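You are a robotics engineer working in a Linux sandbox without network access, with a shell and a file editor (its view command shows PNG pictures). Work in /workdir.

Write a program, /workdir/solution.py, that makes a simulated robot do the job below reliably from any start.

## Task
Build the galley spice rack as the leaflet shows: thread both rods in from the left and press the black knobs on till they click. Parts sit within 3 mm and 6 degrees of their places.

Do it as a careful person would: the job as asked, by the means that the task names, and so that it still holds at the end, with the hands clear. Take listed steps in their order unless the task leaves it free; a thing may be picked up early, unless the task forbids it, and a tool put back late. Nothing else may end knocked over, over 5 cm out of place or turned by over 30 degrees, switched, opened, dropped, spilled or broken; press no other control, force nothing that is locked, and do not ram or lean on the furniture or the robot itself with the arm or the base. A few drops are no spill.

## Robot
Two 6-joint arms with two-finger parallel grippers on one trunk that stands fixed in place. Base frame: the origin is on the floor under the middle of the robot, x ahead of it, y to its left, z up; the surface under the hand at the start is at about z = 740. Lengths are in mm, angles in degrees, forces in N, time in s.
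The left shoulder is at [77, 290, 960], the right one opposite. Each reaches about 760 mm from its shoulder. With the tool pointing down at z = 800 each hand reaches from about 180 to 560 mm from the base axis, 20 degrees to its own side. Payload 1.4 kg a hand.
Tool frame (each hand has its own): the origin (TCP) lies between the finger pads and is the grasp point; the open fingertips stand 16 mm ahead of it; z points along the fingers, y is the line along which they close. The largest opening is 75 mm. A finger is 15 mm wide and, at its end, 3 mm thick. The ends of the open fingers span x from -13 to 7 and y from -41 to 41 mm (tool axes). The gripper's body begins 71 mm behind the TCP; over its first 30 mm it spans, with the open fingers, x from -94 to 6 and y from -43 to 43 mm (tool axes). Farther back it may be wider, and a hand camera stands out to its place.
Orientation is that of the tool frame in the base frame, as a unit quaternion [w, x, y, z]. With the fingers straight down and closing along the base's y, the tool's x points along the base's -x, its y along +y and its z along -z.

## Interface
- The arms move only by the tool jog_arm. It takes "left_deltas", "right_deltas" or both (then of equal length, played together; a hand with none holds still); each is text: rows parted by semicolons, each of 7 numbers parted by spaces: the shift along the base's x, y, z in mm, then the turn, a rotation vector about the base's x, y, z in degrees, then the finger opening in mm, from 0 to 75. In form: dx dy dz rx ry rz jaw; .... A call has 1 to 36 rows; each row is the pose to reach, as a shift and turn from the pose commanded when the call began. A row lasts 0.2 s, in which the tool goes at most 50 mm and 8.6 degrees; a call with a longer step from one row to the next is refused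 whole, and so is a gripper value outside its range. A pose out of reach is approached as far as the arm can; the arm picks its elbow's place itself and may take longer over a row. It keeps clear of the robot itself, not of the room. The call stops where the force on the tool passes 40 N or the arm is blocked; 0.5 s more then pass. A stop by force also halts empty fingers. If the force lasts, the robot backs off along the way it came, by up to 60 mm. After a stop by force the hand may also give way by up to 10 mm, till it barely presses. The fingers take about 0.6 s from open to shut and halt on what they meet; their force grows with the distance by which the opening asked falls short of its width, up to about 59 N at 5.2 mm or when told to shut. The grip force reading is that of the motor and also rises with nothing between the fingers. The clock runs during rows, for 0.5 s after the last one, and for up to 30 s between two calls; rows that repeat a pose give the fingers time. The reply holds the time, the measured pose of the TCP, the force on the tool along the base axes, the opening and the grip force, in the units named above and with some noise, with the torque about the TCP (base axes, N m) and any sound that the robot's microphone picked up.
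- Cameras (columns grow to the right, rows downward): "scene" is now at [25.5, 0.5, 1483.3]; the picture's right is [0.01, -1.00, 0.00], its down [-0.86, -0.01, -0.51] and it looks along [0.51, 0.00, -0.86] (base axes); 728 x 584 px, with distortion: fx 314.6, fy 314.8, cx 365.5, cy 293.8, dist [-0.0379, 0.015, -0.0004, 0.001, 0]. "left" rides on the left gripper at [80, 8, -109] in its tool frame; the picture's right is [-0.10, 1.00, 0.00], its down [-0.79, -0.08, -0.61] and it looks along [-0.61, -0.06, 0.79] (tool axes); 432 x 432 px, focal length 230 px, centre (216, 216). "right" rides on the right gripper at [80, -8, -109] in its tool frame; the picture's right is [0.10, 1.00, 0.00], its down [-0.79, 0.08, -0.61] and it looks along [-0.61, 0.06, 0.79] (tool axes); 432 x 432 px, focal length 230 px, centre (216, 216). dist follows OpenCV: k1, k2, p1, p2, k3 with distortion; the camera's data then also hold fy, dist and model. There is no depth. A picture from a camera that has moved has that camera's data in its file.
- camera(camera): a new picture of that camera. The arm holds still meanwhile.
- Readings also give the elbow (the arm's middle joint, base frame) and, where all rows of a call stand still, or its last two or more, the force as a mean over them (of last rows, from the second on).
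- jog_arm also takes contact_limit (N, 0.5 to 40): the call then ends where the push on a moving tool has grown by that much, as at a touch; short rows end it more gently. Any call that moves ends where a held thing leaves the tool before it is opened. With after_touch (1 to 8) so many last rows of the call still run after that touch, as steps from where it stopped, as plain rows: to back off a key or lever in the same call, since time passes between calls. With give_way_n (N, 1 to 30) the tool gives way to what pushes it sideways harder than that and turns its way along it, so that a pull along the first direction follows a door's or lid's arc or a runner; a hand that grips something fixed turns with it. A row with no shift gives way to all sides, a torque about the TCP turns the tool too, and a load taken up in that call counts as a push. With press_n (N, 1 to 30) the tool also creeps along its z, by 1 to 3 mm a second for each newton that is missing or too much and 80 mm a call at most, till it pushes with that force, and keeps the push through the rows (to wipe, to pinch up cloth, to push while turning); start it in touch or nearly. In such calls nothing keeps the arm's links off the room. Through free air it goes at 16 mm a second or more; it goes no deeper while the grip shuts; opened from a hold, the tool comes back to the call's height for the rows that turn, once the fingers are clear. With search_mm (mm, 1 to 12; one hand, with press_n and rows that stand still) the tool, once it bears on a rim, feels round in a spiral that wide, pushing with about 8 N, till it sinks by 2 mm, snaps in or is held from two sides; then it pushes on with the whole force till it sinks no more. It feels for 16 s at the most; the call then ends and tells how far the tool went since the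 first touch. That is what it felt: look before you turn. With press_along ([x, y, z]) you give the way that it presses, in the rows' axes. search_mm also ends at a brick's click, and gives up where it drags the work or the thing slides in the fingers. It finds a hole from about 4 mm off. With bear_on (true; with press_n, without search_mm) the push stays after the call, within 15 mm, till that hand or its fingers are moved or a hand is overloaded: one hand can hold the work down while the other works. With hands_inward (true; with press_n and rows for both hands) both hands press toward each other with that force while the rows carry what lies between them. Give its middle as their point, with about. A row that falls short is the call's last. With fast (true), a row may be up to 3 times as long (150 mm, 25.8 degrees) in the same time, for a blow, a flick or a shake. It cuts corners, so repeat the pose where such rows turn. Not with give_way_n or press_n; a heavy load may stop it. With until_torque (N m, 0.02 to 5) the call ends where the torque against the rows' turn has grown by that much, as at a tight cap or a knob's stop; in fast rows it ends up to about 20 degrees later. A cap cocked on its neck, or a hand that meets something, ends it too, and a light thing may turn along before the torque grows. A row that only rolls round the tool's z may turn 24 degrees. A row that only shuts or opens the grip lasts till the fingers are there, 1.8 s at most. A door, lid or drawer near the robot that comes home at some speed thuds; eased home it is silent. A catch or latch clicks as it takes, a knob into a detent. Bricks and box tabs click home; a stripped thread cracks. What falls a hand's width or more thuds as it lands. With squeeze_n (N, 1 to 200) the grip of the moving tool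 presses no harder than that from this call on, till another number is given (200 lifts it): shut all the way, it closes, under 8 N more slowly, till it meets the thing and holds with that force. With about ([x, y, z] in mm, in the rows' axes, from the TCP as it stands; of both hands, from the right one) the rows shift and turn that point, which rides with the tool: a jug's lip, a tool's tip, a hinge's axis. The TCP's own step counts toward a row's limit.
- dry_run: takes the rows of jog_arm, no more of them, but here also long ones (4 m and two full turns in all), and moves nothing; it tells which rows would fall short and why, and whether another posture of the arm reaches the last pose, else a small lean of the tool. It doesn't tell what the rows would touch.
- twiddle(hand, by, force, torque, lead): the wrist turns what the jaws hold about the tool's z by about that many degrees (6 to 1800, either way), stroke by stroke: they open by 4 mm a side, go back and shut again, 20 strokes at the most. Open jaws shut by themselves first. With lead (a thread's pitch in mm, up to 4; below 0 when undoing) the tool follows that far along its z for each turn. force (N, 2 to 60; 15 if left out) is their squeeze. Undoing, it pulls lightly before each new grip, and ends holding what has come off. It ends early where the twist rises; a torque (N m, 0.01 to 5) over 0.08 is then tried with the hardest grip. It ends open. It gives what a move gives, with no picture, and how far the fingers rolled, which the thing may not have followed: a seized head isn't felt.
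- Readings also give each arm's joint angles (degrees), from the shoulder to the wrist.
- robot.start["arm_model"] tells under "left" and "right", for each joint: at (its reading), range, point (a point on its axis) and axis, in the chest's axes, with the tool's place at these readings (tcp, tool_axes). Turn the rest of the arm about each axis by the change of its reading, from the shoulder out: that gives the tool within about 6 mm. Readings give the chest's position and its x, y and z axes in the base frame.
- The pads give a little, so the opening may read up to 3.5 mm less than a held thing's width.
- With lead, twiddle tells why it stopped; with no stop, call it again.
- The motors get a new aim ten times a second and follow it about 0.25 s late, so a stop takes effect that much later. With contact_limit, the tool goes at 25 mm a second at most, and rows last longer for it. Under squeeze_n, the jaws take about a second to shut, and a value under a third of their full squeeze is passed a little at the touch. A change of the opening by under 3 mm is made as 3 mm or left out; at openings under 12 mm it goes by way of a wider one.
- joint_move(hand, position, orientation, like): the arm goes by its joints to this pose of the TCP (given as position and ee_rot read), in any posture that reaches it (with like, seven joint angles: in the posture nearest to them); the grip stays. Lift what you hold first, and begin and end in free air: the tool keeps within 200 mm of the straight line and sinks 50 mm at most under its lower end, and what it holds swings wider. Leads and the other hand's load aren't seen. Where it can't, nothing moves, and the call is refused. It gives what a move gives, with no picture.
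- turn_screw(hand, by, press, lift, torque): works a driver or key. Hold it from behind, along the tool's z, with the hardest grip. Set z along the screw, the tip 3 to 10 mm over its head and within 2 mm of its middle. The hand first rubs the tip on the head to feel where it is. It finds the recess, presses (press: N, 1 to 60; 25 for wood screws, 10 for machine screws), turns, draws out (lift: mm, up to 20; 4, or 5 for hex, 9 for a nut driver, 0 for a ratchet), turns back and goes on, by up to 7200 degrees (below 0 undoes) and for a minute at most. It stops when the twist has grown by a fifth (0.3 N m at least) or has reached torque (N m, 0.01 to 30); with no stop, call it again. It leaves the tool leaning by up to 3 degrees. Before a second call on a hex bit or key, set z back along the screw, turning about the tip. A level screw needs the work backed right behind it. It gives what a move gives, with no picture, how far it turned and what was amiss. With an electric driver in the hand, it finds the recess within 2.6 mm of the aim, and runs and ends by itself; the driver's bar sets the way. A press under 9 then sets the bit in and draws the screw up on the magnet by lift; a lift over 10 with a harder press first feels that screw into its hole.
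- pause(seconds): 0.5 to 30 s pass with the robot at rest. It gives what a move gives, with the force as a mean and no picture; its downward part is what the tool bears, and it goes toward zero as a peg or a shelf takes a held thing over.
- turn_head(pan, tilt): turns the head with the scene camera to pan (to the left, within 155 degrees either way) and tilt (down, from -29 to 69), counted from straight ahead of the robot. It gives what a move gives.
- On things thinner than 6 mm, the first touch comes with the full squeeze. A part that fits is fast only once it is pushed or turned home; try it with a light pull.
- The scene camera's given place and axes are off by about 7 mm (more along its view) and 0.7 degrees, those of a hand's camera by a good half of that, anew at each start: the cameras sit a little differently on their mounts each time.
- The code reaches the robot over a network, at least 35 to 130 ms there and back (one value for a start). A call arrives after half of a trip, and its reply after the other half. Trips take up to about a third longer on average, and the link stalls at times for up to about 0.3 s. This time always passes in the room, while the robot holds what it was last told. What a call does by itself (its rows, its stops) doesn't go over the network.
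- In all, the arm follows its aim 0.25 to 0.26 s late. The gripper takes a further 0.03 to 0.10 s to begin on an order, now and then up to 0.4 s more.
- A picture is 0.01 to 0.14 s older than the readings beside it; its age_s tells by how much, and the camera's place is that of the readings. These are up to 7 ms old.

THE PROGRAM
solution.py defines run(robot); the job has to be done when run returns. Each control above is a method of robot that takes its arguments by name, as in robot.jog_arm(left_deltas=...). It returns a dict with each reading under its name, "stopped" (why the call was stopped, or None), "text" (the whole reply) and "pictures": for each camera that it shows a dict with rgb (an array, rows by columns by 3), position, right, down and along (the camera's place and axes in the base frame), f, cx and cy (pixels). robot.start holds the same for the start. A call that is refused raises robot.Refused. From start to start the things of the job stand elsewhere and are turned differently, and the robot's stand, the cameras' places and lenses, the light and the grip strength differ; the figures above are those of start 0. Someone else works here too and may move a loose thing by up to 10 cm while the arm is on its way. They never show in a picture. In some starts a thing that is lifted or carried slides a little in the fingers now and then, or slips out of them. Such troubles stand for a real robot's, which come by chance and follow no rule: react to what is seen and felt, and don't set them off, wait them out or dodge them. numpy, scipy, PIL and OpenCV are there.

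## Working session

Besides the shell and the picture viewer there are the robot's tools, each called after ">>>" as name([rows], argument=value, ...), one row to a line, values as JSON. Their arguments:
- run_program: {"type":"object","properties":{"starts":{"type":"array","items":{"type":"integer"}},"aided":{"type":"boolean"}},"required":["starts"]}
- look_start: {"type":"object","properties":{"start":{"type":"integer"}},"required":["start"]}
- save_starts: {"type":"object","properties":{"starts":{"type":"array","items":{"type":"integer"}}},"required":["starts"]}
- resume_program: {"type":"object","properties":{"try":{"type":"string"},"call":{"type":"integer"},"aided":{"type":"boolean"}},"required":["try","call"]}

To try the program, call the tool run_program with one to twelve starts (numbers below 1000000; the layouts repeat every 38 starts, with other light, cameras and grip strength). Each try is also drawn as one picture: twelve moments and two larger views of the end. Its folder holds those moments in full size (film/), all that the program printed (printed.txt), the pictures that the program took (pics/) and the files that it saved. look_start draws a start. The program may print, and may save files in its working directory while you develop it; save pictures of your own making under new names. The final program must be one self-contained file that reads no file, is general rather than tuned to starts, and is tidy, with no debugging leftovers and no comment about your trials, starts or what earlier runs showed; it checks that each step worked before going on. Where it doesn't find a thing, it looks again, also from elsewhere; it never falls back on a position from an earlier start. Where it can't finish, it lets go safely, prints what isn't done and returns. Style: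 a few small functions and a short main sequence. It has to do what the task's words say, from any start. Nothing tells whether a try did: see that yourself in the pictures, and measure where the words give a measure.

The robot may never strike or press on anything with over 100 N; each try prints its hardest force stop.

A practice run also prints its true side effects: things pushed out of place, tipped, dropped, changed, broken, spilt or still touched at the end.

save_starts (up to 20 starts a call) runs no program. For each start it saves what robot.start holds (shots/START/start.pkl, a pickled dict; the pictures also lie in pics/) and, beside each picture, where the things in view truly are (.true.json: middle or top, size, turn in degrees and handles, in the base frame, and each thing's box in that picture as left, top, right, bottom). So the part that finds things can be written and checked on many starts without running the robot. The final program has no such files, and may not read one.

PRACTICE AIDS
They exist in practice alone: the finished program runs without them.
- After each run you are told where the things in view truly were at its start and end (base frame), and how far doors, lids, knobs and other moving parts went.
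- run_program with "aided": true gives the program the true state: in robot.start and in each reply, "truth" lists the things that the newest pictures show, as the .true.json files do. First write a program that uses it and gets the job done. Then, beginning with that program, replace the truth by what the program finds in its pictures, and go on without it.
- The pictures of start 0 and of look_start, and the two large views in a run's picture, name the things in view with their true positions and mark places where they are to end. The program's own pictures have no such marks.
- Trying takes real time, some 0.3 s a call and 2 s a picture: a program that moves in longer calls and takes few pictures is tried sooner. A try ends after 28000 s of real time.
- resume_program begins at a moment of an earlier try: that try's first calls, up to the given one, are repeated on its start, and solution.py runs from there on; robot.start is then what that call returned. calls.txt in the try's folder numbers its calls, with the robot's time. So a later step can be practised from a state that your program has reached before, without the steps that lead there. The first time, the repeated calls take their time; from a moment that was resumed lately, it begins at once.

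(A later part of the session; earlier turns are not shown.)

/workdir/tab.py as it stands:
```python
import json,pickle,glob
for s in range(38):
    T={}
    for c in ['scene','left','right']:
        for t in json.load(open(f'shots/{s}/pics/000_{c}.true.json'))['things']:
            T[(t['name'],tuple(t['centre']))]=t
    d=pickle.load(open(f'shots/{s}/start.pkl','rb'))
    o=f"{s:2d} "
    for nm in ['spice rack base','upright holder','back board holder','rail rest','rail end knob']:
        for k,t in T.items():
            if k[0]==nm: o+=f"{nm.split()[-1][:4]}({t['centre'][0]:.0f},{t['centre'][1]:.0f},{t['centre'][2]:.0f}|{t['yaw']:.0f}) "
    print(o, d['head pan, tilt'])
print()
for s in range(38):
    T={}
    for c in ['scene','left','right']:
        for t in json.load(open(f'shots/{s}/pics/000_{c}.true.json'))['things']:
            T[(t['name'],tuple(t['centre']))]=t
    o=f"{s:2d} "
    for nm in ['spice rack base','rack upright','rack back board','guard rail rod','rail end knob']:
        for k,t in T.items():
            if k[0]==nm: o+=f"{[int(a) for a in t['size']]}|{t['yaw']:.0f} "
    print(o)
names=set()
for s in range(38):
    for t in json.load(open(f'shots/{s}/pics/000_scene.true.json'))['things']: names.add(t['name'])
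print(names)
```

View /workdir/pics/leaf.png

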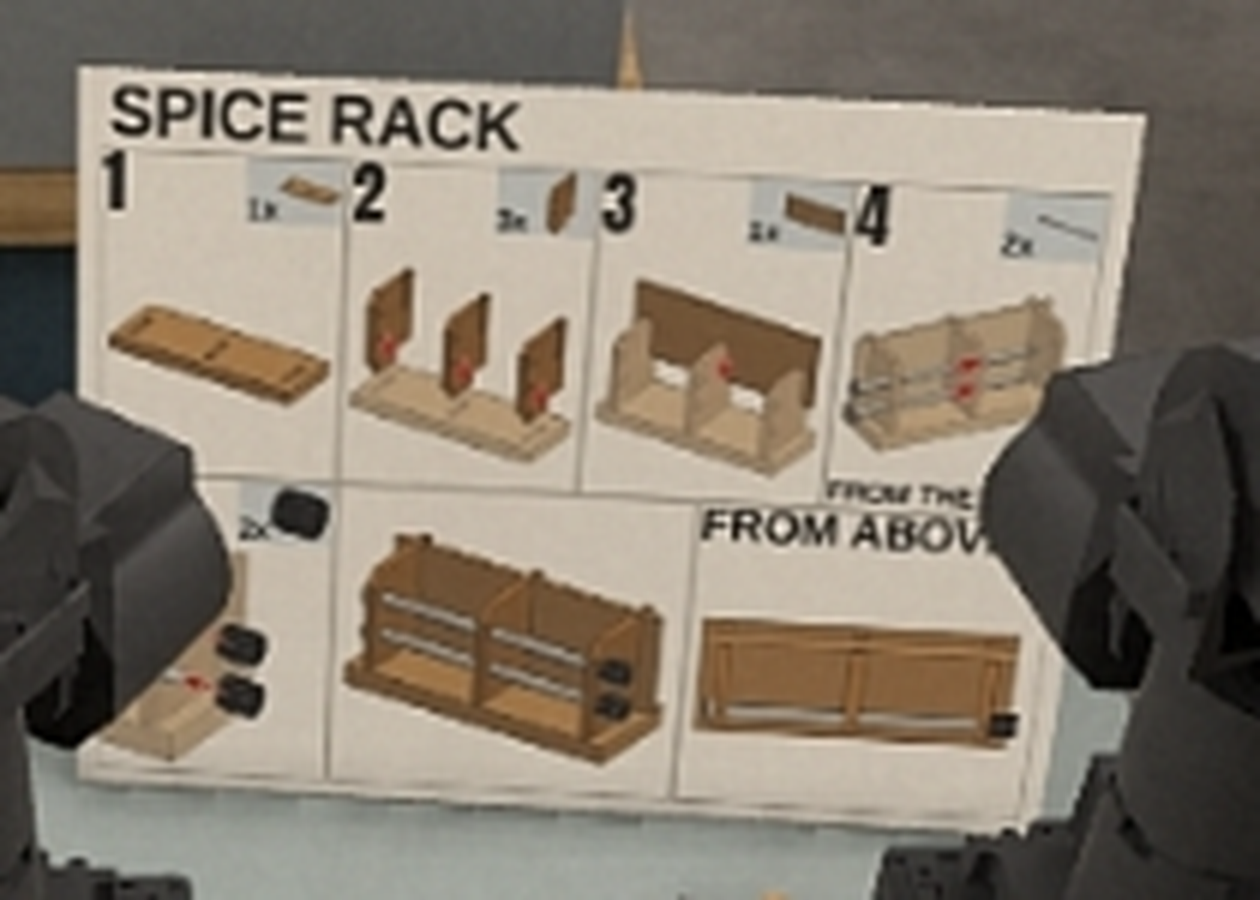

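View /workdir/pics/all.png

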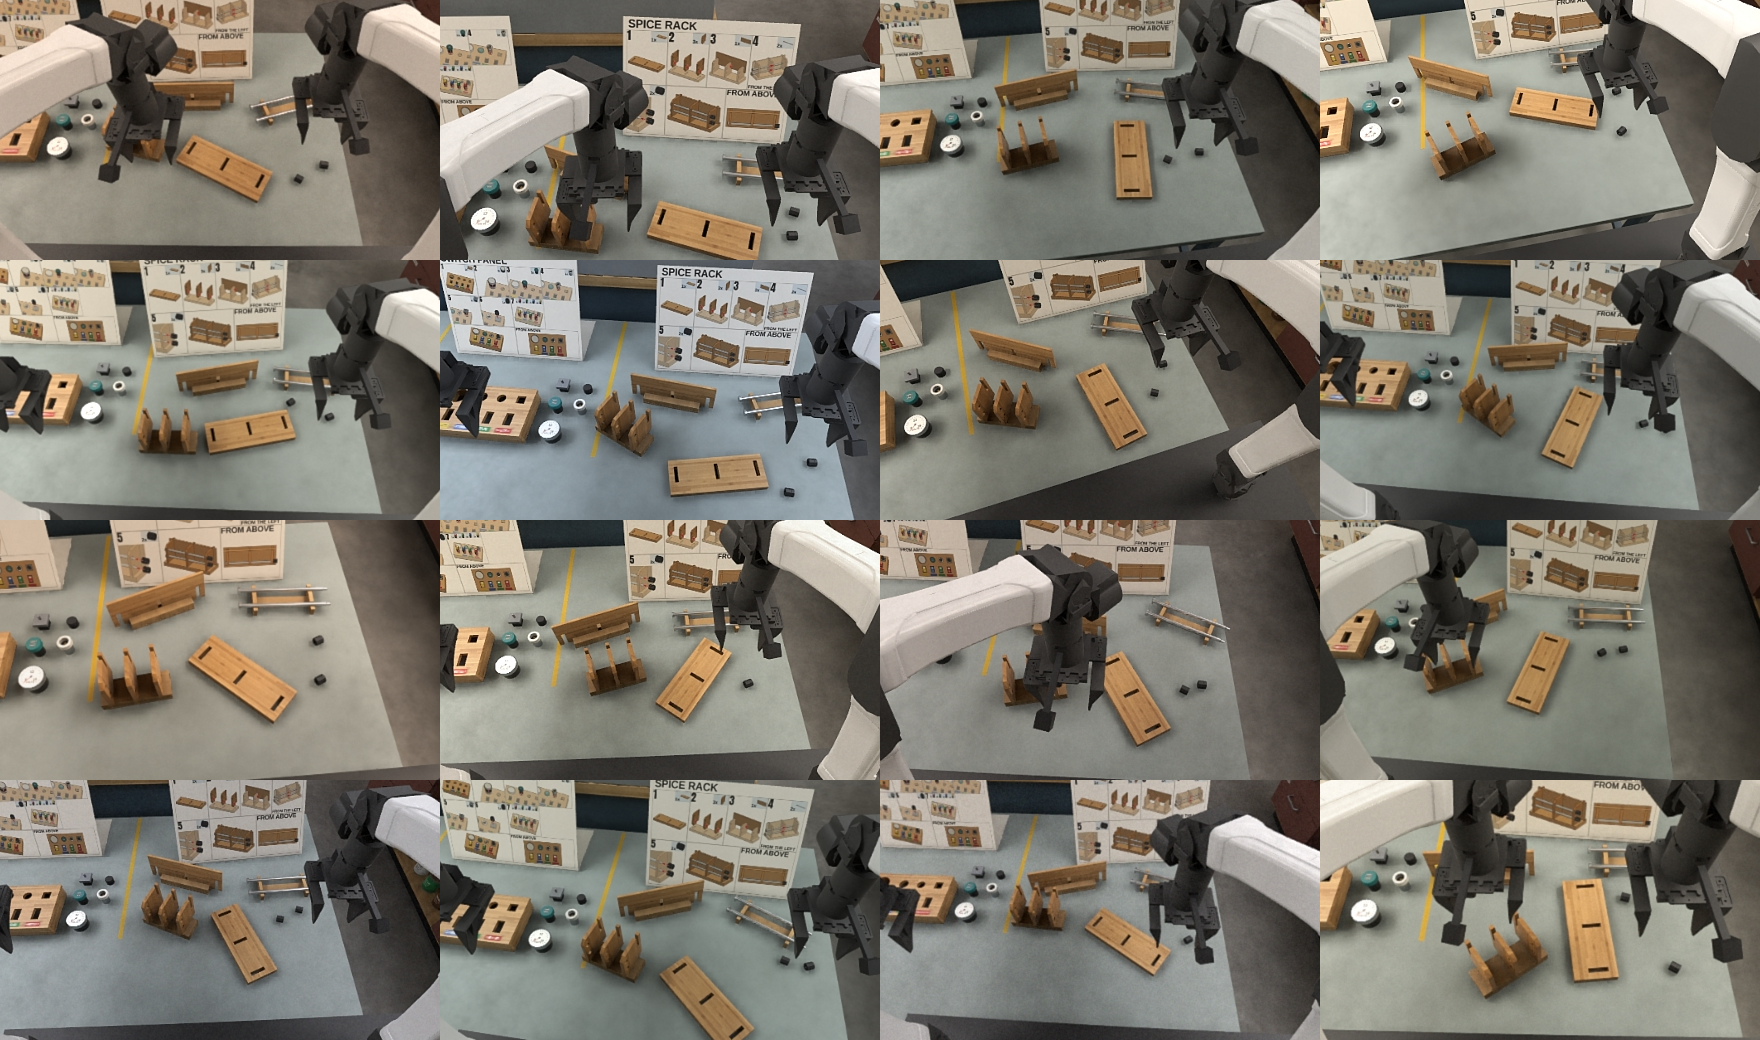

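```bash
cd /workdir; sed -i "s/d\['head pan, tilt'\]/d.get('head pan, tilt')/" tab.py; python3 tab.py | tail -46; python3 -c "
import pickle
for s in range(38):
    d=pickle.load(open(f'shots/{s}/start.pkl','rb'))
    p=d['pictures']['scene']
    print(s,list(d['pictures']),p['position'],p['f'],p['rgb'].shape,d['chest position'],d['left_position'],d['right_position'],d['pictures']['left']['f'], 'dist' in d['pictures']['left'])
print(pickle.load(open(f'shots/33/start.pkl','rb'))['text'])
"
```

```text
32 base(241,-174,749|-96) hold(395,81,751|-84) knob(447,-220,750|73) knob(346,-361,750|83)  [-11.4, 64.9]
33 base(335,-47,749|15) hold(445,181,751|-50) rest(567,-217,751|-100) knob(415,-202,750|112) knob(459,-234,750|60)  None
34 base(359,-124,749|-64) hold(491,154,751|-54) rest(594,-284,751|-77) knob(493,-270,750|84) knob(397,-341,750|125)  [-10.3, 60.6]
35 base(384,-122,749|125) hold(375,133,751|-94) hold(561,10,752|-116) rest(573,-305,751|-97) knob(573,-160,750|121) knob(375,-357,750|86)  [-12.5, 59.9]
36 base(394,-109,749|-178) hold(413,173,751|-74) rest(598,-140,751|-79) knob(481,-246,750|72) knob(420,-187,750|56)  [-16.5, 57.3]
37 base(349,67,749|-5) hold(389,218,751|-108) hold(535,53,752|-74) rest(575,-218,751|-82) knob(459,-85,750|66) knob(370,-238,750|96)  [3.2, 61.7]

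 0 [236, 88, 18]|62 [9, 82, 101]|-104 [9, 82, 101]|-104 [9, 82, 101]|-104 [236, 7, 85]|-89 [18, 18, 227]|-72 [18, 18, 227]|-72 [19, 19, 20]|58 [19, 19, 20]|80 
 1 [236, 88, 18]|73 [9, 82, 101]|-97 [9, 82, 101]|-97 [9, 82, 101]|-97 [236, 7, 85]|-111 [18, 18, 227]|-97 [18, 18, 227]|-97 [19, 19, 20]|90 [19, 19, 20]|70 
 2 [236, 88, 18]|174 [9, 82, 101]|-81 [9, 82, 101]|-81 [9, 82, 101]|-81 [236, 7, 85]|-80 [18, 18, 227]|-105 [18, 18, 227]|-105 [19, 19, 20]|53 [19, 19, 20]|81 
 3 [236, 88, 18]|68 [9, 82, 101]|-70 [9, 82, 101]|-70 [9, 82, 101]|-70 [236, 7, 85]|-118 [18, 18, 227]|-94 [18, 18, 227]|-94 [19, 19, 20]|122 [19, 19, 20]|106 
 4 [236, 88, 18]|103 [9, 82, 101]|-90 [9, 82, 101]|-90 [9, 82, 101]|-90 [236, 7, 85]|-76 [18, 18, 227]|-96 [18, 18, 227]|-96 [19, 19, 20]|126 [19, 19, 20]|115 
 5 [236, 88, 18]|100 [9, 82, 101]|-118 [9, 82, 101]|-118 [9, 82, 101]|-118 [236, 7, 85]|-98 [18, 18, 227]|-75 [18, 18, 227]|-75 [19, 19, 20]|86 [19, 19, 20]|92 
 6 [236, 88, 18]|10 [9, 82, 101]|-114 [9, 82, 101]|-114 [9, 82, 101]|-114 [236, 7, 85]|-124 [18, 18, 227]|-117 [18, 18, 227]|-116 [19, 19, 20]|58 [19, 19, 20]|88 
 7 [236, 88, 18]|159 [9, 82, 101]|-123 [9, 82, 101]|-123 [9, 82, 101]|-123 [236, 7, 85]|-81 [18, 18, 227]|-93 [18, 18, 227]|-93 [19, 19, 20]|112 [19, 19, 20]|120 
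 8 [236, 88, 18]|-133 [9, 82, 101]|-83 [9, 82, 101]|-83 [9, 82, 101]|-83 [236, 7, 85]|-70 [18, 18, 227]|-93 [18, 18, 227]|-93 [19, 19, 20]|115 [19, 19, 20]|112 
 9 [236, 88, 18]|-37 [9, 82, 101]|-75 [9, 82, 101]|-75 [9, 82, 101]|-75 [236, 7, 85]|-72 [18, 18, 227]|-88 [18, 18, 227]|-88 [19, 19, 20]|110 [19, 19, 20]|103 
10 [236, 88, 18]|29 [9, 82, 101]|-78 [9, 82, 101]|-78 [9, 82, 101]|-78 [236, 7, 85]|-98 [18, 18, 227]|-114 [18, 18, 227]|-114 [19, 19, 20]|63 [19, 19, 20]|85 
11 [236, 88, 18]|163 [9, 82, 101]|-64 [9, 82, 101]|-64 [9, 82, 101]|-64 [236, 7, 85]|-59 [18, 18, 227]|-88 [18, 18, 227]|-88 [19, 19, 20]|108 [19, 19, 20]|125 
12 [236, 88, 18]|-157 [9, 82, 101]|-115 [9, 82, 101]|-115 [9, 82, 101]|-115 [236, 7, 85]|-109 [18, 18, 227]|-87 [18, 18, 227]|-87 [19, 19, 20]|75 [19, 19, 20]|71 
13 [236, 88, 18]|45 [9, 82, 101]|-108 [9, 82, 101]|-108 [9, 82, 101]|-108 [236, 7, 85]|-68 [18, 18, 227]|-116 [18, 18, 227]|-116 [19, 19, 20]|71 [19, 19, 20]|110 
14 [236, 88, 18]|-124 [9, 82, 101]|-94 [9, 82, 101]|-94 [9, 82, 101]|-94 [236, 7, 85]|-75 [18, 18, 227]|-106 [18, 18, 227]|-106 [19, 19, 20]|120 [19, 19, 20]|113 
15 [236, 88, 18]|6 [9, 82, 101]|-53 [9, 82, 101]|-53 [9, 82, 101]|-53 [236, 7, 85]|-88 [18, 18, 227]|-90 [18, 18, 227]|-90 [19, 19, 20]|59 [19, 19, 20]|73 
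16 [236, 88, 18]|-17 [9, 82, 101]|-120 [9, 82, 101]|-120 [9, 82, 101]|-120 [236, 7, 85]|-58 [18, 18, 227]|-99 [18, 18, 227]|-99 [19, 19, 20]|82 [19, 19, 20]|71 
17 [236, 88, 18]|100 [9, 82, 101]|-91 [9, 82, 101]|-91 [9, 82, 101]|-91 [236, 7, 85]|-99 [18, 18, 227]|-82 [18, 18, 227]|-82 [19, 19, 20]|75 [19, 19, 20]|117 
18 [236, 88, 18]|154 [9, 82, 101]|-100 [9, 82, 101]|-100 [9, 82, 101]|-100 [236, 7, 85]|-71 [18, 18, 227]|-94 [18, 18, 227]|-94 [19, 19, 20]|98 [19, 19, 20]|56 
19 [236, 88, 18]|-90 [9, 82, 101]|-62 [9, 82, 101]|-62 [9, 82, 101]|-62 [236, 7, 85]|-117 [18, 18, 227]|-110 [18, 18, 227]|-110 [19, 19, 20]|124 [19, 19, 20]|86 
20 [236, 88, 18]|9 [9, 82, 101]|-124 [9, 82, 101]|-124 [9, 82, 101]|-124 [236, 7, 85]|-103 [18, 18, 227]|-88 [18, 18, 227]|-88 [19, 19, 20]|121 [19, 19, 20]|122 
21 [236, 88, 18]|71 [9, 82, 101]|-83 [9, 82, 101]|-83 [9, 82, 101]|-83 [236, 7, 85]|-96 [18, 18, 227]|-101 [18, 18, 227]|-101 [19, 19, 20]|128 [19, 19, 20]|79 
22 [236, 88, 18]|31 [9, 82, 101]|-120 [9, 82, 101]|-120 [9, 82, 101]|-120 [236, 7, 85]|-104 [18, 18, 227]|-104 [18, 18, 227]|-104 [19, 19, 20]|129 [19, 19, 20]|103 
23 [236, 88, 18]|7 [9, 82, 101]|-65 [9, 82, 101]|-65 [9, 82, 101]|-65 [236, 7, 85]|-98 [18, 18, 227]|-79 [18, 18, 227]|-79 [19, 19, 20]|59 [19, 19, 20]|74 
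24 [236, 88, 18]|-167 [9, 82, 101]|-127 [9, 82, 101]|-127 [9, 82, 101]|-127 [236, 7, 85]|-93 [18, 18, 227]|-94 [18, 18, 227]|-94 [19, 19, 20]|78 [19, 19, 20]|53 
25 [236, 88, 18]|-40 [9, 82, 101]|-109 [9, 82, 101]|-109 [9, 82, 101]|-109 [236, 7, 85]|-98 [18, 18, 227]|-90 [18, 18, 227]|-90 [19, 19, 20]|95 [19, 19, 20]|125 
26 [236, 88, 18]|27 [9, 82, 101]|-68 [9, 82, 101]|-68 [9, 82, 101]|-68 [236, 7, 85]|-92 [18, 18, 227]|-77 [18, 18, 227]|-77 [19, 19, 20]|120 [19, 19, 20]|106 
27 [236, 88, 18]|-113 [9, 82, 101]|-103 [9, 82, 101]|-103 [9, 82, 101]|-103 [236, 7, 85]|-100 [18, 18, 227]|-97 [18, 18, 227]|-97 [19, 19, 20]|68 [19, 19, 20]|102 
28 [236, 88, 18]|36 [9, 82, 101]|-84 [9, 82, 101]|-84 [9, 82, 101]|-84 [236, 7, 85]|-92 [18, 18, 227]|-78 [18, 18, 227]|-78 [19, 19, 20]|82 [19, 19, 20]|91 
29 [236, 88, 18]|-22 [9, 82, 101]|-76 [9, 82, 101]|-76 [9, 82, 101]|-76 [236, 7, 85]|-72 [18, 18, 227]|-101 [18, 18, 227]|-100 [19, 19, 20]|67 [19, 19, 20]|57 
30 [236, 88, 18]|151 [9, 82, 101]|-118 [9, 82, 101]|-118 [9, 82, 101]|-118 [236, 7, 85]|-108 [18, 18, 227]|-94 [18, 18, 227]|-94 [19, 19, 20]|95 [19, 19, 20]|112 
31 [236, 88, 18]|42 [9, 82, 101]|-92 [9, 82, 101]|-92 [9, 82, 101]|-92 [236, 7, 85]|-77 [18, 18, 227]|-90 [18, 18, 227]|-90 [19, 19, 20]|106 [19, 19, 20]|73 
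32 [236, 88, 18]|-96 [9, 82, 101]|-84 [9, 82, 101]|-84 [9, 82, 101]|-84 [236, 7, 85]|-104 [18, 18, 227]|-82 [18, 18, 227]|-82 [19, 19, 20]|73 [19, 19, 20]|83 
33 [236, 88, 18]|15 [9, 82, 101]|-50 [9, 82, 101]|-50 [9, 82, 101]|-50 [236, 7, 85]|-75 [18, 18, 227]|-100 [18, 18, 227]|-100 [19, 19, 20]|112 [19, 19, 20]|60 
34 [236, 88, 18]|-64 [9, 82, 101]|-54 [9, 82, 101]|-54 [9, 82, 101]|-54 [236, 7, 85]|-82 [18, 18, 227]|-77 [18, 18, 227]|-77 [19, 19, 20]|84 [19, 19, 20]|125 
35 [236, 88, 18]|125 [9, 82, 101]|-94 [9, 82, 101]|-94 [9, 82, 101]|-94 [236, 7, 85]|-116 [18, 18, 227]|-97 [18, 18, 227]|-97 [19, 19, 20]|121 [19, 19, 20]|86 
36 [236, 88, 18]|-178 [9, 82, 101]|-74 [9, 82, 101]|-74 [9, 82, 101]|-74 [236, 7, 85]|-85 [18, 18, 227]|-79 [18, 18, 227]|-79 [19, 19, 20]|72 [19, 19, 20]|56 
37 [236, 88, 18]|-5 [9, 82, 101]|-108 [9, 82, 101]|-108 [9, 82, 101]|-108 [236, 7, 85]|-74 [18, 18, 227]|-82 [18, 18, 227]|-82 [19, 19, 20]|66 [19, 19, 20]|96 
{'switch panel', 'power outlet', 'battery gauge', 'back board holder', 'dimmer knob', 'guard rail rod', 'rack back board', 'rail end knob', 'rack upright', 'dimmer unit', 'spice rack base', 'rail rest', 'upright holder', 'charging outlet'}
0 ['scene', 'right', 'left'] [2.5500e+01 5.0000e-01 1.4833e+03] 314.6 (584, 728, 3) [-0.0, 0.1, 959.9] [302.9, 144.5, 962.6] [344.0, -190.9, 961.8] 229.8 False
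1 ['scene', 'right', 'left'] [3.6900e+01 5.0000e-01 1.4931e+03] 382.9 (584, 728, 3) [-0.0, 0.0, 959.9] [320.5, 87.2, 962.4] [331.8, -213.5, 961.8] 229.8 False
2 ['scene', 'right', 'left'] [  28.1   -9.4 1486.6] 319.3 (584, 728, 3) [0.0, -0.1, 959.9] [287.8, 425.3, 960.2] [326.5, -221.1, 995.0] 229.8 False
3 ['scene', 'right', 'left'] [  21.7  -12.9 1480.8] 326.4 (584, 728, 3) [-0.0, -0.2, 960.1] [286.0, 422.6, 961.6] [369.2, -227.6, 961.9] 229.8 False
4 ['scene', 'right', 'left'] [2.6000e+01 1.4000e+00 1.4838e+03] 298.4 (584, 728, 3) [0.0, -0.0, 960.0] [281.1, 431.3, 959.4] [332.7, -212.0, 961.8] 229.8 False
5 ['scene', 'right', 'left'] [  31.6    6.8 1490.2] 317.2 (584, 728, 3) [0.2, 0.0, 960.0] [293.0, 414.0, 995.6] [353.2, -242.7, 961.8] 229.8 False
6 ['scene', 'right', 'left'] [  15.7  -19.9 1477.1] 309.0 (584, 728, 3) [-0.1, 0.0, 960.0] [296.5, 403.9, 961.3] [296.6, -255.6, 1003.2] 229.8 False
7 ['scene', 'right', 'left'] [  24.9    5.  1482.9] 294.2 (584, 728, 3) [-0.0, 0.0, 960.2] [277.0, 437.9, 1014.5] [302.8, -139.1, 1008.2] 229.8 False
8 ['scene', 'right', 'left'] [  24.2   -5.4 1482.2] 376.2 (584, 728, 3) [0.0, -0.0, 960.1] [274.6, 440.4, 958.6] [245.2, -480.6, 959.4] 229.8 False
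9 ['scene', 'right', 'left'] [  26.5   -2.5 1476. ] 316.1 (584, 728, 3) [-0.1, 0.0, 960.1] [282.3, 431.0, 960.1] [352.0, -176.5, 962.1] 229.8 False
10 ['scene', 'right', 'left'] [  26.2    2.2 1484. ] 334.9 (584, 728, 3) [0.0, -0.1, 959.8] [264.1, 63.6, 963.5] [247.9, -477.3, 984.0] 229.8 False
11 ['scene', 'right', 'left'] [  27.1    5.8 1485.2] 315.6 (584, 728, 3) [-0.2, -0.1, 960.1] [335.7, 210.6, 962.1] [283.1, -430.7, 960.3] 229.8 False
12 ['scene', 'right', 'left'] [  26.3   -2.8 1484.1] 289.4 (584, 728, 3) [0.0, 0.1, 960.1] [282.5, 431.5, 980.3] [343.4, -254.1, 962.1] 229.8 False
13 ['scene', 'right', 'left'] [  28.9   11.2 1487.8] 330.4 (584, 728, 3) [0.0, 0.2, 960.0] [278.1, 439.9, 988.0] [363.1, -229.7, 962.1] 229.8 False
14 ['scene', 'right', 'left'] [  26.6    3.4 1484.4] 287.4 (584, 728, 3) [0.1, -0.1, 959.9] [271.7, 454.1, 959.2] [308.1, -122.2, 961.9] 229.8 False
15 ['scene', 'right', 'left'] [2.3300e+01 1.0000e+00 1.4811e+03] 386.8 (584, 728, 3) [-0.0, -0.0, 960.0] [320.3, 103.4, 961.1] [285.5, -172.2, 992.8] 229.8 False
16 ['scene', 'right', 'left'] [  25.2   12.1 1484. ] 282.9 (584, 728, 3) [0.1, 0.1, 959.9] [313.8, 105.7, 963.1] [302.6, -135.2, 962.2] 229.8 False
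17 ['scene', 'right', 'left'] [  23.5  -12.5 1482.3] 327.9 (584, 728, 3) [-0.1, -0.1, 960.0] [294.9, 405.3, 959.4] [276.2, -188.7, 1019.4] 229.8 False
18 ['scene', 'right', 'left'] [  19.9   -6.5 1478.3] 314.9 (584, 728, 3) [-0.1, -0.0, 960.0] [299.0, 395.8, 958.4] [308.5, -245.2, 961.7] 229.8 False
19 ['scene', 'right', 'left'] [  23.6   -6.6 1481.7] 285.7 (584, 728, 3) [0.0, -0.1, 960.1] [319.7, 97.0, 962.4] [304.7, -130.3, 1001.8] 229.8 False
20 ['scene', 'right', 'left'] [  27.7  -14.6 1487.2] 325.9 (584, 728, 3) [-0.1, 0.0, 959.8] [269.4, 453.7, 958.7] [253.1, -469.1, 959.5] 229.8 False
21 ['scene', 'right', 'left'] [  28.    -5.3 1486.1] 343.4 (584, 728, 3) [0.0, 0.1, 960.0] [274.1, 446.9, 958.5] [347.0, -186.1, 961.9] 229.8 False
22 ['scene', 'right', 'left'] [  35.6   -8.8 1495.7] 295.5 (584, 728, 3) [-0.1, 0.1, 960.0] [249.7, 481.5, 1023.8] [272.8, -442.5, 957.6] 229.8 False
23 ['scene', 'right', 'left'] [  23.     5.6 1481. ] 295.3 (584, 728, 3) [-0.1, 0.0, 959.9] [301.1, 144.7, 1013.1] [272.8, -443.3, 958.9] 229.8 False
24 ['scene', 'right', 'left'] [  27.1    9.4 1485.5] 285.2 (584, 728, 3) [0.1, -0.1, 960.1] [264.7, 457.8, 996.5] [347.5, -184.8, 961.9] 229.8 False
25 ['scene', 'right', 'left'] [  26.   -12.2 1484.8] 309.6 (584, 728, 3) [0.1, 0.1, 960.1] [325.8, 85.4, 962.0] [341.1, -196.9, 961.6] 229.8 False
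26 ['scene', 'right', 'left'] [  13.2    6.4 1473. ] 287.0 (584, 728, 3) [-0.1, 0.1, 960.0] [315.3, 107.3, 962.8] [250.2, -477.6, 960.3] 229.8 False
27 ['scene', 'right', 'left'] [  22.   -10.2 1480.6] 299.2 (584, 728, 3) [-0.1, 0.0, 960.0] [276.5, 441.9, 986.8] [247.7, -482.5, 1013.2] 229.8 False
28 ['scene', 'right', 'left'] [  25.1   -4.3 1483. ] 333.1 (584, 728, 3) [-0.2, 0.1, 960.0] [290.5, 414.5, 960.9] [280.5, -180.4, 1009.8] 229.8 False
29 ['scene', 'right', 'left'] [  23.8    5.8 1481.8] 286.4 (584, 728, 3) [0.2, -0.1, 960.0] [247.1, 482.6, 959.3] [318.7, -95.5, 962.0] 229.8 False
30 ['scene', 'right', 'left'] [  24.8   -1.6 1482.5] 287.9 (584, 728, 3) [0.1, -0.1, 959.9] [283.4, 433.7, 958.6] [285.6, -173.1, 1006.0] 229.8 False
31 ['scene', 'right', 'left'] [  35.9    3.2 1495.5] 322.9 (584, 728, 3) [0.1, -0.1, 959.9] [282.1, 436.4, 999.3] [241.2, -485.4, 1014.6] 229.8 False
32 ['scene', 'right', 'left'] [  17.   -12.7 1476.7] 325.4 (584, 728, 3) [-0.0, -0.1, 960.0] [305.7, 377.3, 959.7] [305.3, -362.4, 1024.2] 229.8 False
33 ['scene', 'right', 'left'] [ 2158.6 -3484.6  2193.2] 258.0 (584, 728, 3) [0.1, 0.2, 960.0] [269.9, 450.6, 959.5] [299.6, -145.7, 961.5] 229.8 False
34 ['scene', 'right', 'left'] [  22.9  -12.5 1481.8] 373.5 (584, 728, 3) [0.1, 0.0, 959.9] [295.8, 408.6, 961.4] [313.9, -238.1, 961.8] 229.8 False
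35 ['scene', 'right', 'left'] [  23.2  -15.3 1482.7] 287.9 (584, 728, 3) [-0.1, -0.0, 960.0] [272.8, 25.5, 964.0] [326.7, -221.0, 961.6] 229.8 False
36 ['scene', 'right', 'left'] [  25.   -21.1 1485.9] 284.4 (584, 728, 3) [-0.1, 0.2, 960.1] [272.9, 447.3, 981.2] [338.0, -202.0, 961.8] 229.8 False
37 ['scene', 'right', 'left'] [  22.4    3.8 1480.4] 383.1 (584, 728, 3) [-0.0, -0.0, 960.1] [306.0, 136.2, 995.3] [300.1, -145.9, 961.6] 229.8 False
t: 0.0
left_position: [269.9, 450.6, 959.5]
left_ee_rot: [-0.01, -0.006, 1.0, -0.002]
left_wrist_force: [-0.2, -0.2, -0.1]
left_wrist_torque: [-0.01, 0.01, 0.01]
left_gripper_width: 75.0
left_grip_force: 0.0
left_joint angles: [-30.6, 6.2, 0.0, 102.9, 72.0, 90.4, -29.9]
left_elbow: [102.0, 325.2, 1222.1]
right_position: [299.6, -145.7, 961.5]
right_ee_rot: [-0.002, -0.004, 1.0, 0.005]
right_wrist_force: [-0.6, -0.4, -0.6]
right_wrist_torque: [0.05, -0.01, -0.02]
right_gripper_width: 75.0
right_grip_force: 0.0
right_joint angles: [28.2, 11.2, 0.0, 96.5, 72.2, 89.3, 27.9]
right_elbow: [123.2, -266.1, 1218.9]
chest position: [0.1, 0.2, 960.0]
chest axes: [[1.0, -0.0002, 0.0], [0.0002, 1.0, 0.0], [0.0, 0.0, 1.0]]
```

```bash
cd /workdir; python3 -c "
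from PIL import Image
W=Image.new('RGB',(728+432,864))
W.paste(Image.open('shots/33/pics/000_scene.png'),(0,0));W.paste(Image.open('shots/33/pics/000_left.png'),(728,0));W.paste(Image.open('shots/33/pics/000_right.png'),(728,432))
W.save('pics/a.png')
"; cat shots/33/pics/000_scene.json
```

```text
{"position": [2158.6, -3484.6, 2193.2], "right": [0.9769, -0.2136, 0.0], "down": [-0.086, -0.3932, -0.9154], "along": [0.1955, 0.8943, -0.4025], "f": 258.0, "cx": 365.5, "cy": 293.8, "fy": 258.2, "dist": [-0.0379, 0.015, -0.0004, 0.001, 0], "model": "radial", "age_s": 0.097}
```

View /workdir/pics/a.png

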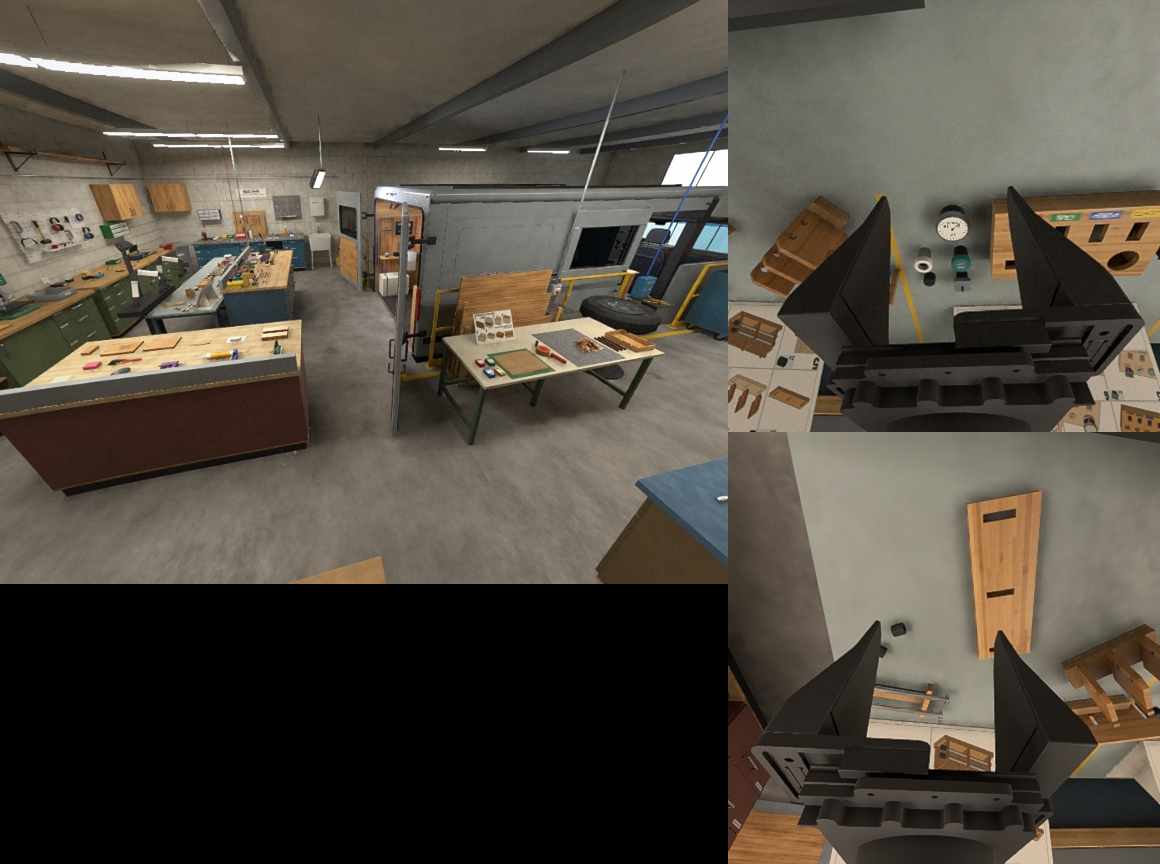

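```bash
mkdir -p /workdir/dev; cd /workdir; cat > dev/exlib.py <<'E'
import numpy as np, pickle, math, time, os
from scipy.spatial.transform import Rotation as Rot
def qR(q): return Rot.from_quat([q[1],q[2],q[3],q[0]]).as_matrix()
def rot(v): return Rot.from_rotvec(np.radians(v)).as_matrix()
def rv(R): return np.degrees(Rot.from_matrix(R).as_rotvec())
DOWN=np.diag([-1.,1,-1])
def tool(yaw=0,pitch=0,roll=0): return rot([0,0,yaw])@rot([0,-pitch,0])@rot([roll,0,0])@DOWN
CAM={'left':np.array([80,8,-109.]),'right':np.array([80,-8,-109.])}
class X:
    def __init__(s,robot):
        s.r=robot; s.last=robot.start; s.log=[]; s.jaw={h:robot.start[h+'_gripper_width'] for h in CAM}
    def call(s,name,**k):
        t=time.time(); o=getattr(s.r,name)(**k)
        if 'left_position' in o: s.last=o
        s.log.append((name,k,o)); 
        if o.get('stopped'): print('STOP',name,o['stopped'])
        return o
    def pose(s,h): return np.array(s.last[h+'_position']),qR(s.last[h+'_ee_rot'])
    def jog(s,h,d,w=(0,0,0),jaw=None,step=40,astep=8,hold=0,**k):
        if jaw is not None: s.jaw[h]=jaw
        d=np.array(d,float);w=np.array(w,float)
        n=max(1,int(np.ceil(max(np.linalg.norm(d)/step,np.linalg.norm(w)/astep))))
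        rows=[np.r_[d*i/n,w*i/n,s.jaw[h]] for i in list(range(1,n+1))+[n]*hold]
        return s.rows(h,rows,**k)
    def rows(s,h,rows,**k):
        return s.call('jog_arm',**{h+'_deltas':';'.join(' '.join(f'{a:.2f}' for a in r) for r in rows)},**k)
    def go(s,h,p,R,jaw=None,it=1,**k):
        for i in range(it):
            p0,R0=s.pose(h); o=s.jog(h,np.array(p)-p0,rv(R@R0.T),jaw,**k)
        p0,R0=s.pose(h); print('go',h,np.round(p),'err',np.round(p0-p,1),np.round(rv(R0@R.T),1),'F',o[h+'_wrist_force'],'J',o[h+'_joint angles'])
        return o
    def pic(s,c): return s.call('camera',camera=c)
    def look(s,h,target,dist,yaw,pitch,ang=18):
        R=tool(yaw,pitch); a=np.radians(ang); d=R@np.array([-np.sin(a),0,np.cos(a)])
        s.go(h,np.array(target)-d*dist-R@CAM[h],R); return s.pic(h)
    def save(s): pickle.dump((s.r.start,s.log),open('log.pkl','wb'))
def things(o,name): return [t for t in (o['truth']['things'] if isinstance(o['truth'],dict) else o['truth']) if t['name']==name]
E
cat > dev/ex1.py <<'E'
def run(robot):
    x=X(robot)
    print(os.getcwd(),os.path.exists('/workdir/dev/exlib.py'),os.cpu_count()); print([a for a in dir(robot) if a[0]!='_'])
    print(robot.start['truth'])
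    try:
        t=time.time()
        o=x.jog('right',[0,0,20]); print(o['text'],o.keys(),list(o['pictures']),time.time()-t)
        t=time.time()
        o=x.pic('right'); print(o['text'],o.keys(),list(o['pictures']),time.time()-t)
        x.look('right',[395,-49,758],260,0,0)
        x.look('right',[395,-49,758],230,0,-10)
        x.look('right',[573,-233,761],230,0,0)
        x.look('right',[560,-150,761],200,60,0)
        x.look('right',[560,-310,761],200,-40,0)
        x.look('right',[448,-276,750],190,-60,0)
        x.look('right',[448,-276,750],190,70,0)
        x.go('right',[330,-300,960],tool())
        x.look('left',[356,167,800],260,0,0)
        x.look('left',[356,167,800],230,-70,0)
        x.look('left',[356,220,800],230,-90,20)
        x.look('left',[560,100,800],260,0,0)
        x.look('left',[560,100,800],260,0,25)
        x.go('left',[330,300,960],tool())
        x.go('right',[380,-100,960],tool())
        x.go('right',[560,-100,930],tool(0,40)); x.pic('right')
        x.go('right',[600,-100,900],tool(0,65)); x.pic('right')
    finally: x.save()
E
cat dev/exlib.py dev/ex1.py > solution.py
```

```text
(no output)
```

>>> run_program(starts=[4], aided=true)

```text
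start 4: the program ran to its end; ended at 34 s after 33 calls; force stops 0; side effects: none; picture: runs/004_start4/film.png
truly, at the start (base frame, mm): spice rack base middle [395.0, -49.0, 749.0], turned 103.0 degrees; rack upright middle [363.0, 219.0, 797.0], turned -90.0 degrees; rack upright middle [363.0, 167.0, 797.0], turned -90.0 degrees; rack upright middle [363.0, 115.0, 797.0], turned -90.0 degrees; rack back board middle [553.0, 44.0, 788.0], turned -76.0 degrees; guard rail rod middle [549.0, -234.0, 761.0], turned -96.0 degrees; guard rail rod middle [597.0, -238.0, 761.0], turned -96.0 degrees; rail end knob middle [493.0, -171.0, 750.0], turned 126.0 degrees; rail end knob middle [448.0, -276.0, 750.0], turned 115.0 degrees; battery gauge middle [430.0, 390.0, 759.0], turned -90.0 degrees; charging outlet middle [515.0, 400.0, 760.0], turned -90.0 degrees; switch panel middle [470.0, 585.0, 765.0], turned -90.0 degrees; power outlet middle [515.0, 330.0, 760.0], turned -90.0 degrees; rail rest middle [573.0, -233.0, 751.0], turned -96.0 degrees; upright holder middle [356.0, 167.0, 751.0], turned -90.0 degrees; dimmer unit middle [590.0, 400.0, 762.0], turned -90.0 degrees
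truly, at the end (base frame, mm): spice rack base middle [395.0, -49.0, 749.0], turned 103.0 degrees; rack upright middle [363.0, 219.0, 797.0], turned -90.0 degrees; rack upright middle [363.0, 167.0, 797.0], turned -90.0 degrees; rack upright middle [363.0, 115.0, 797.0], turned -90.0 degrees; rack back board middle [553.0, 44.0, 788.0], turned -76.0 degrees; guard rail rod middle [549.0, -234.0, 761.0], turned -96.0 degrees; guard rail rod middle [597.0, -238.0, 761.0], turned -96.0 degrees; rail end knob middle [493.0, -171.0, 750.0], turned 126.0 degrees; rail end knob middle [448.0, -276.0, 750.0], turned 115.0 degrees; rail rest middle [573.0, -233.0, 751.0], turned -96.0 degrees; back board holder middle [553.0, 44.0, 752.0], turned -76.0 degrees; leaflet middle [772.0, 57.0, 873.0], turned -83.0 degrees; battery gauge middle [430.0, 390.0, 759.0], turned -90.0 degrees; upright holder middle [356.0, 167.0, 751.0], turned -90.0 degrees; power outlet middle [515.0, 330.0, 760.0], turned -90.0 degrees; charging outlet middle [515.0, 400.0, 760.0], turned -90.0 degrees
ip_force', 'right_joint angles', 'right_elbow', "right joints allow a turn about the tool's z of", 'chest position', 'chest axes', 'head pan, tilt', 'truth', 'pictures']) [] 0.4066047668457031
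taken dict_keys(['stopped', 'text', 'taken', 'truth', 'pictures']) ['right'] 0.33420372009277344
go right [395. -41. 896.] err [-1.7 -0.5  6.6] [ 1.1 -0.5  1.3] F [-7.5, -5.2, -2.9] J [34.2, 43.3, 0.0, 62.4, 73.2, 89.2, 32.9]
go right [423. -41. 865.] err [-1.1  1.8  1. ] [-0.8 -4.5 -1.1] F [-13.3, -8.9, -4.3] J [31.9, 60.9, 0.0, 40.0, 84.1, 87.7, 32.9]
go right [ 582. -225.  871.] err [-130.8  162.9    7.1] [ 1.5  2.4 -1.5] F [-5.6, -2.8, -0.7] J [27.7, 60.7, 0.0, 36.9, 83.8, 87.5, 29.2]
go right [ 562. -130.  842.] err [-108.4   64.7   30.1] [  0.3   2.9 -57.9] F [-15.7, -7.7, -4.3] J [27.5, 61.6, 0.0, 36.4, 83.4, 87.6, 25.4]
go right [ 579. -316.  842.] err [-48.7 108.7  11.7] [ 1.3 -1.3 20.8] F [-15.6, -2.8, -2.3] J [8.3, 66.3, 0.0, 30.9, 81.5, 88.6, 27.5]
go right [ 466. -290.  822.] err [-29.4  -4.3  -9. ] [2.5 8.2 1.3] F [9.3, -0.6, -1.6] J [-5.3, 44.5, 0.0, 83.4, 60.5, 88.4, 53.4]
go right [ 448. -253.  822.] err [ 1.4 -0.7 -1. ] [ 1.   4.3 -4.6] F [10.5, 0.5, -2.0] J [11.1, 42.7, 0.0, 83.0, 58.3, 88.0, -54.3]
go right [ 330 -300  960] err [14.8  5.5  6.8] [-1.  -2.5  5.3] F [6.0, 1.3, 2.7] J [2.2, 10.0, 0.0, 96.3, 71.2, 91.0, -3.1]
go left [356. 159. 938.] err [-2.8  3.4  0.2] [-0.3 -0.1 -1.8] F [-6.8, 2.6, -2.1] J [22.3, 20.6, 0.0, 89.6, 69.6, 89.6, 20.5]
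go left [352. 156. 910.] err [ 1.  -3.5  1.3] [-0.   0.6  4.6] F [4.7, -2.4, 2.1] J [31.0, 21.9, 0.0, 94.1, 64.4, 89.7, -34.4]
go left [348. 249. 906.] err [ 0.7  5.7 -4.2] [2.5 0.2 1.4] F [6.7, 0.3, 1.4] J [7.4, 5.9, 0.0, 115.2, 56.3, 72.7, -80.9]
go left [560.  92. 938.] err [-44.9  36.5  -1.9] [ -4.6 -10.9 -30.3] F [-11.0, 4.5, -4.0] J [20.3, 57.1, 0.0, 28.8, 82.9, 86.5, -9.7]
go left [501.  92. 925.] err [-17.3   5.2 -17.2] [-0.1  7.3 -0.6] F [11.9, -5.9, 1.9] J [26.0, 39.9, 0.0, 66.5, 57.5, 97.5, 24.4]
go left [330 300 960] err [12.7 -1.   8.2] [ 1.1 -4.5  4.7] F [6.3, -0.3, 3.3] J [0.2, 7.9, 0.0, 98.2, 69.5, 91.3, 4.8]
go right [ 380 -100  960] err [-2.7 -5.1  2.5] [-0.1 -1.3  0.9] F [-7.6, -4.0, -3.0] J [28.7, 30.7, 0.0, 69.3, 78.9, 90.7, 27.8]
go right [ 560 -100  930] err [-14.4   7.2  10.8] [ 1.9  3.7 -1.6] F [-0.2, 0.2, 2.6] J [25.7, 36.3, 0.0, 69.9, 40.1, 104.5, 23.7]
go right [ 600 -100  900] err [ 4.2  0.4 -6.8] [-0.   0.6  0.3] F [0.3, 1.5, 3.4] J [25.8, 36.9, 0.0, 98.3, -17.2, 112.9, 11.6]
```

```bash
cd /workdir; ls runs/004_start4 runs/004_start4/*/; head -c 5000 runs/004_start4/printed.txt | cut -c1-900; cat > dev/mont.py <<'E'
import sys
from PIL import Image, ImageDraw
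def mont(files,out,cols=3,scale=1.0,crop=None):
    ims=[Image.open(f).convert('RGB') for f in files]
    if crop: ims=[i.crop(crop) for i in ims]
    ims=[i.resize((int(i.width*scale),int(i.height*scale)),Image.LANCZOS) for i in ims]
    w=max(i.width for i in ims);h=max(i.height for i in ims)
    W=Image.new('RGB',(w*cols,h*((len(ims)+cols-1)//cols)))
    for k,i in enumerate(ims):
        ImageDraw.Draw(i).text((3,3),files[k].split('/')[-1],fill=(255,255,0)); W.paste(i,((k%cols)*w,(k//cols)*h))
    W.save(out)
if __name__=='__main__': mont(sys.argv[3:],'/workdir/pics/m.png',int(sys.argv[1]),float(sys.argv[2]))
E
python3 dev/mont.py 4 1 runs/004_start4/pics/*.png
```

```text
runs/004_start4:
calls.txt
film
film.png
log.pkl
pics
printed.txt
solution.py

runs/004_start4/film/:
00_0s.png
01_6s.png
02_6s.png
03_14s.png
04_14s.png
05_21s.png
06_21s.png
07_27s.png
08_27s.png
09_32s.png
10_32s.png
11_34s.png

runs/004_start4/pics/:
000_left.json
000_left.png
000_right.json
000_right.png
000_scene.json
000_scene.png
002_right.json
002_right.png
004_right.json
004_right.png
006_right.json
006_right.png
008_right.json
008_right.png
011_right.json
011_right.png
013_right.json
013_right.png
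015_right.json
015_right.png
018_right.json
018_right.png
021_left.json
021_left.png
024_left.json
024_left.png
026_left.json
026_left.png
028_left.json
028_left.png
031_left.json
031_left.png
036_right.json
036_right.png
038_right.json
038_right.png
/workdir/runs/004_start4 True 2
['Refused', 'start']
[{'name': 'spice rack base', 'centre': [395.0, -49.0, 749.0], 'size': [236.0, 88.0, 18.0], 'yaw': 103.0, 'tilt': 0, 'foot_top_z': [740.0, 758.0]}, {'name': 'rack upright', 'centre': [363.0, 219.0, 797.0], 'size': [9.0, 82.0, 101.0], 'yaw': -90.0, 'tilt': 0, 'foot_top_z': [747.0, 848.0]}, {'name': 'rack upright', 'centre': [363.0, 167.0, 797.0], 'size': [9.0, 82.0, 101.0], 'yaw': -90.0, 'tilt': 0, 'foot_top_z': [747.0, 848.0]}, {'name': 'rack upright', 'centre': [363.0, 115.0, 797.0], 'size': [9.0, 82.0, 101.0], 'yaw': -90.0, 'tilt': 0, 'foot_top_z': [747.0, 848.0]}, {'name': 'rack back board', 'centre': [553.0, 44.0, 788.0], 'size': [236.0, 7.0, 85.0], 'yaw': -76.0, 'tilt': 0, 'foot_top_z': [746.0, 831.0]}, {'name': 'guard rail rod', 'centre': [549.0, -234.0, 761.0], 'size': [18.0, 18.0, 227.0], 'yaw': -96.0, 'tilt': 90, 'foot_top_z': [752.0, 770.0]}, {'name': 'guard rail rod', 'centre':
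t: 0.8
left_position: [281.0, 431.3, 959.4]
left_ee_rot: [-0.01, -0.008, 1.0, 0.003]
left_wrist_force: [-0.9, 0.0, -0.1]
left_wrist_torque: [-0.03, 0.01, 0.04]
left_gripper_width: 74.9
left_grip_force: 0.1
left_joint angles: [-26.0, 6.3, 0.0, 102.8, 71.8, 90.7, -25.2]
left_elbow: [104.0, 322.1, 1222.1]
right_position: [335.0, -211.5, 975.8]
right_ee_rot: [0.004, -0.004, 1.0, 0.006]
right_wrist_force: [-2.6, -1.3, -3.5]
right_wrist_torque: [0.0, -0.13, 0.03]
right_gripper_width: 74.9
right_grip_force: 0.1
right_joint angles: [15.3, 12.2, 0.0, 91.9, 75.2, 89.4, 14.9]
right_elbow: [132.9, -280.2, 1218.0]
right joints allow a turn about the tool's z of: [100.0, -140.0]
chest position: [0.0, -0.0, 960.0]
chest axes: [[1.0, 0.0, 0.0], [0.0, 1.0, 0.0], [0.0, 0.0, 1.0]]
head pan, tilt: [1.1, 59.0] dict_keys(['stopped', 'text', 't', 'left_position', 'left_ee_rot', 'left_wrist_force', 'left_wrist_torque', 'left_gripper_width', 'left_grip_force', 'left_joint angles', 'left_elbow', 'right_position', 'right_ee_rot', 'right_wrist_force', 'right_wrist_torque', 'right_gripper_width', 'right_grip_force', 'right_joint angles', 'right_elbow', "right joints allow a turn about the tool's z of", 'chest position', 'chest axes', 'head pan, tilt', 'truth', 'pictures']) [] 0.4066047668457031
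taken dict_keys(['stopped', 'text', 'taken', 'truth', 'pictures']) ['right'] 0.33420372009277344
go right [395. -41. 896.] err [-1.7 -0.5  6.6] [ 1.1 -0.5  1.3] F [-7.5, -5.2, -2.9] J [34.2, 43.3, 0.0, 62.4, 73.2, 89.2, 32.9]
go right [423. -41. 865.] err [-1.1  1.8  1. ] [-0.8 -4.5 -1.1] F [-13.3, -8.9, -4.3] J [31.9, 60.9, 0.0, 40.0, 84.1, 87.7, 32.9]
go right [ 582. -225.  871.] err [-130.8  162.9    7.1] [ 1.5  2.4 -1.5] F [-5.6, -2.8, -0.7] J [27.7, 60.7, 0.0, 36.9, 83.8, 87.5, 29.2]
go right [ 562. -130.  842.] err [-108.4   64.7   30.1] [  0.3   2.9 -57.9] F [-15.7, -7.7, -4.3] J [27.5, 61.6, 0.0, 36.4, 83.4, 87.6, 25.4]
go right [ 579. -316.  842.] err [-48.7 108.7  11.7] [ 1.3 -1.3 20.8] F [-15.6, -2.8, -2.3] J [8.3, 66.3, 0.0, 30.9, 81.5, 88.6, 27.5]
go right [ 466. -290.  822.] err [-29.4  -4.3  -9. ] [2.5 8.2 1.3] F [9.3, -0.6, -1.6] J [-5.3, 44.5, 0.0, 83.4, 60.5, 88.4, 53.4]
go right [ 448. -253.  822.] err [ 1.4 -0.7 -1. ] [ 1.   4.3 -4.6] F [10.5, 0.5, -2.0] J [11.1, 42.7, 0.0, 83.0, 58.3, 88.0, -54.3]
go right [ 330 -300  960] err [14.8  5.5  6.8] [-1.  -2.5  5.3] F [6.0, 1.3, 2.7] J [2.2, 10.0, 0.0, 96.3, 71.2, 91.0, -3.1]
go left [356. 159. 938.] err [-2.8  3.4  0.2] [-0.3 -0.1 -1.8] F [-6.8, 2.6, -2.1] J [22.3, 20.6, 0.0, 89.6, 69.6, 89.6, 20.5]
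go left [352. 156. 910.] err [ 1.  -3.5  1.3] [-0.   0.6  4.6] F [4.7, -
```

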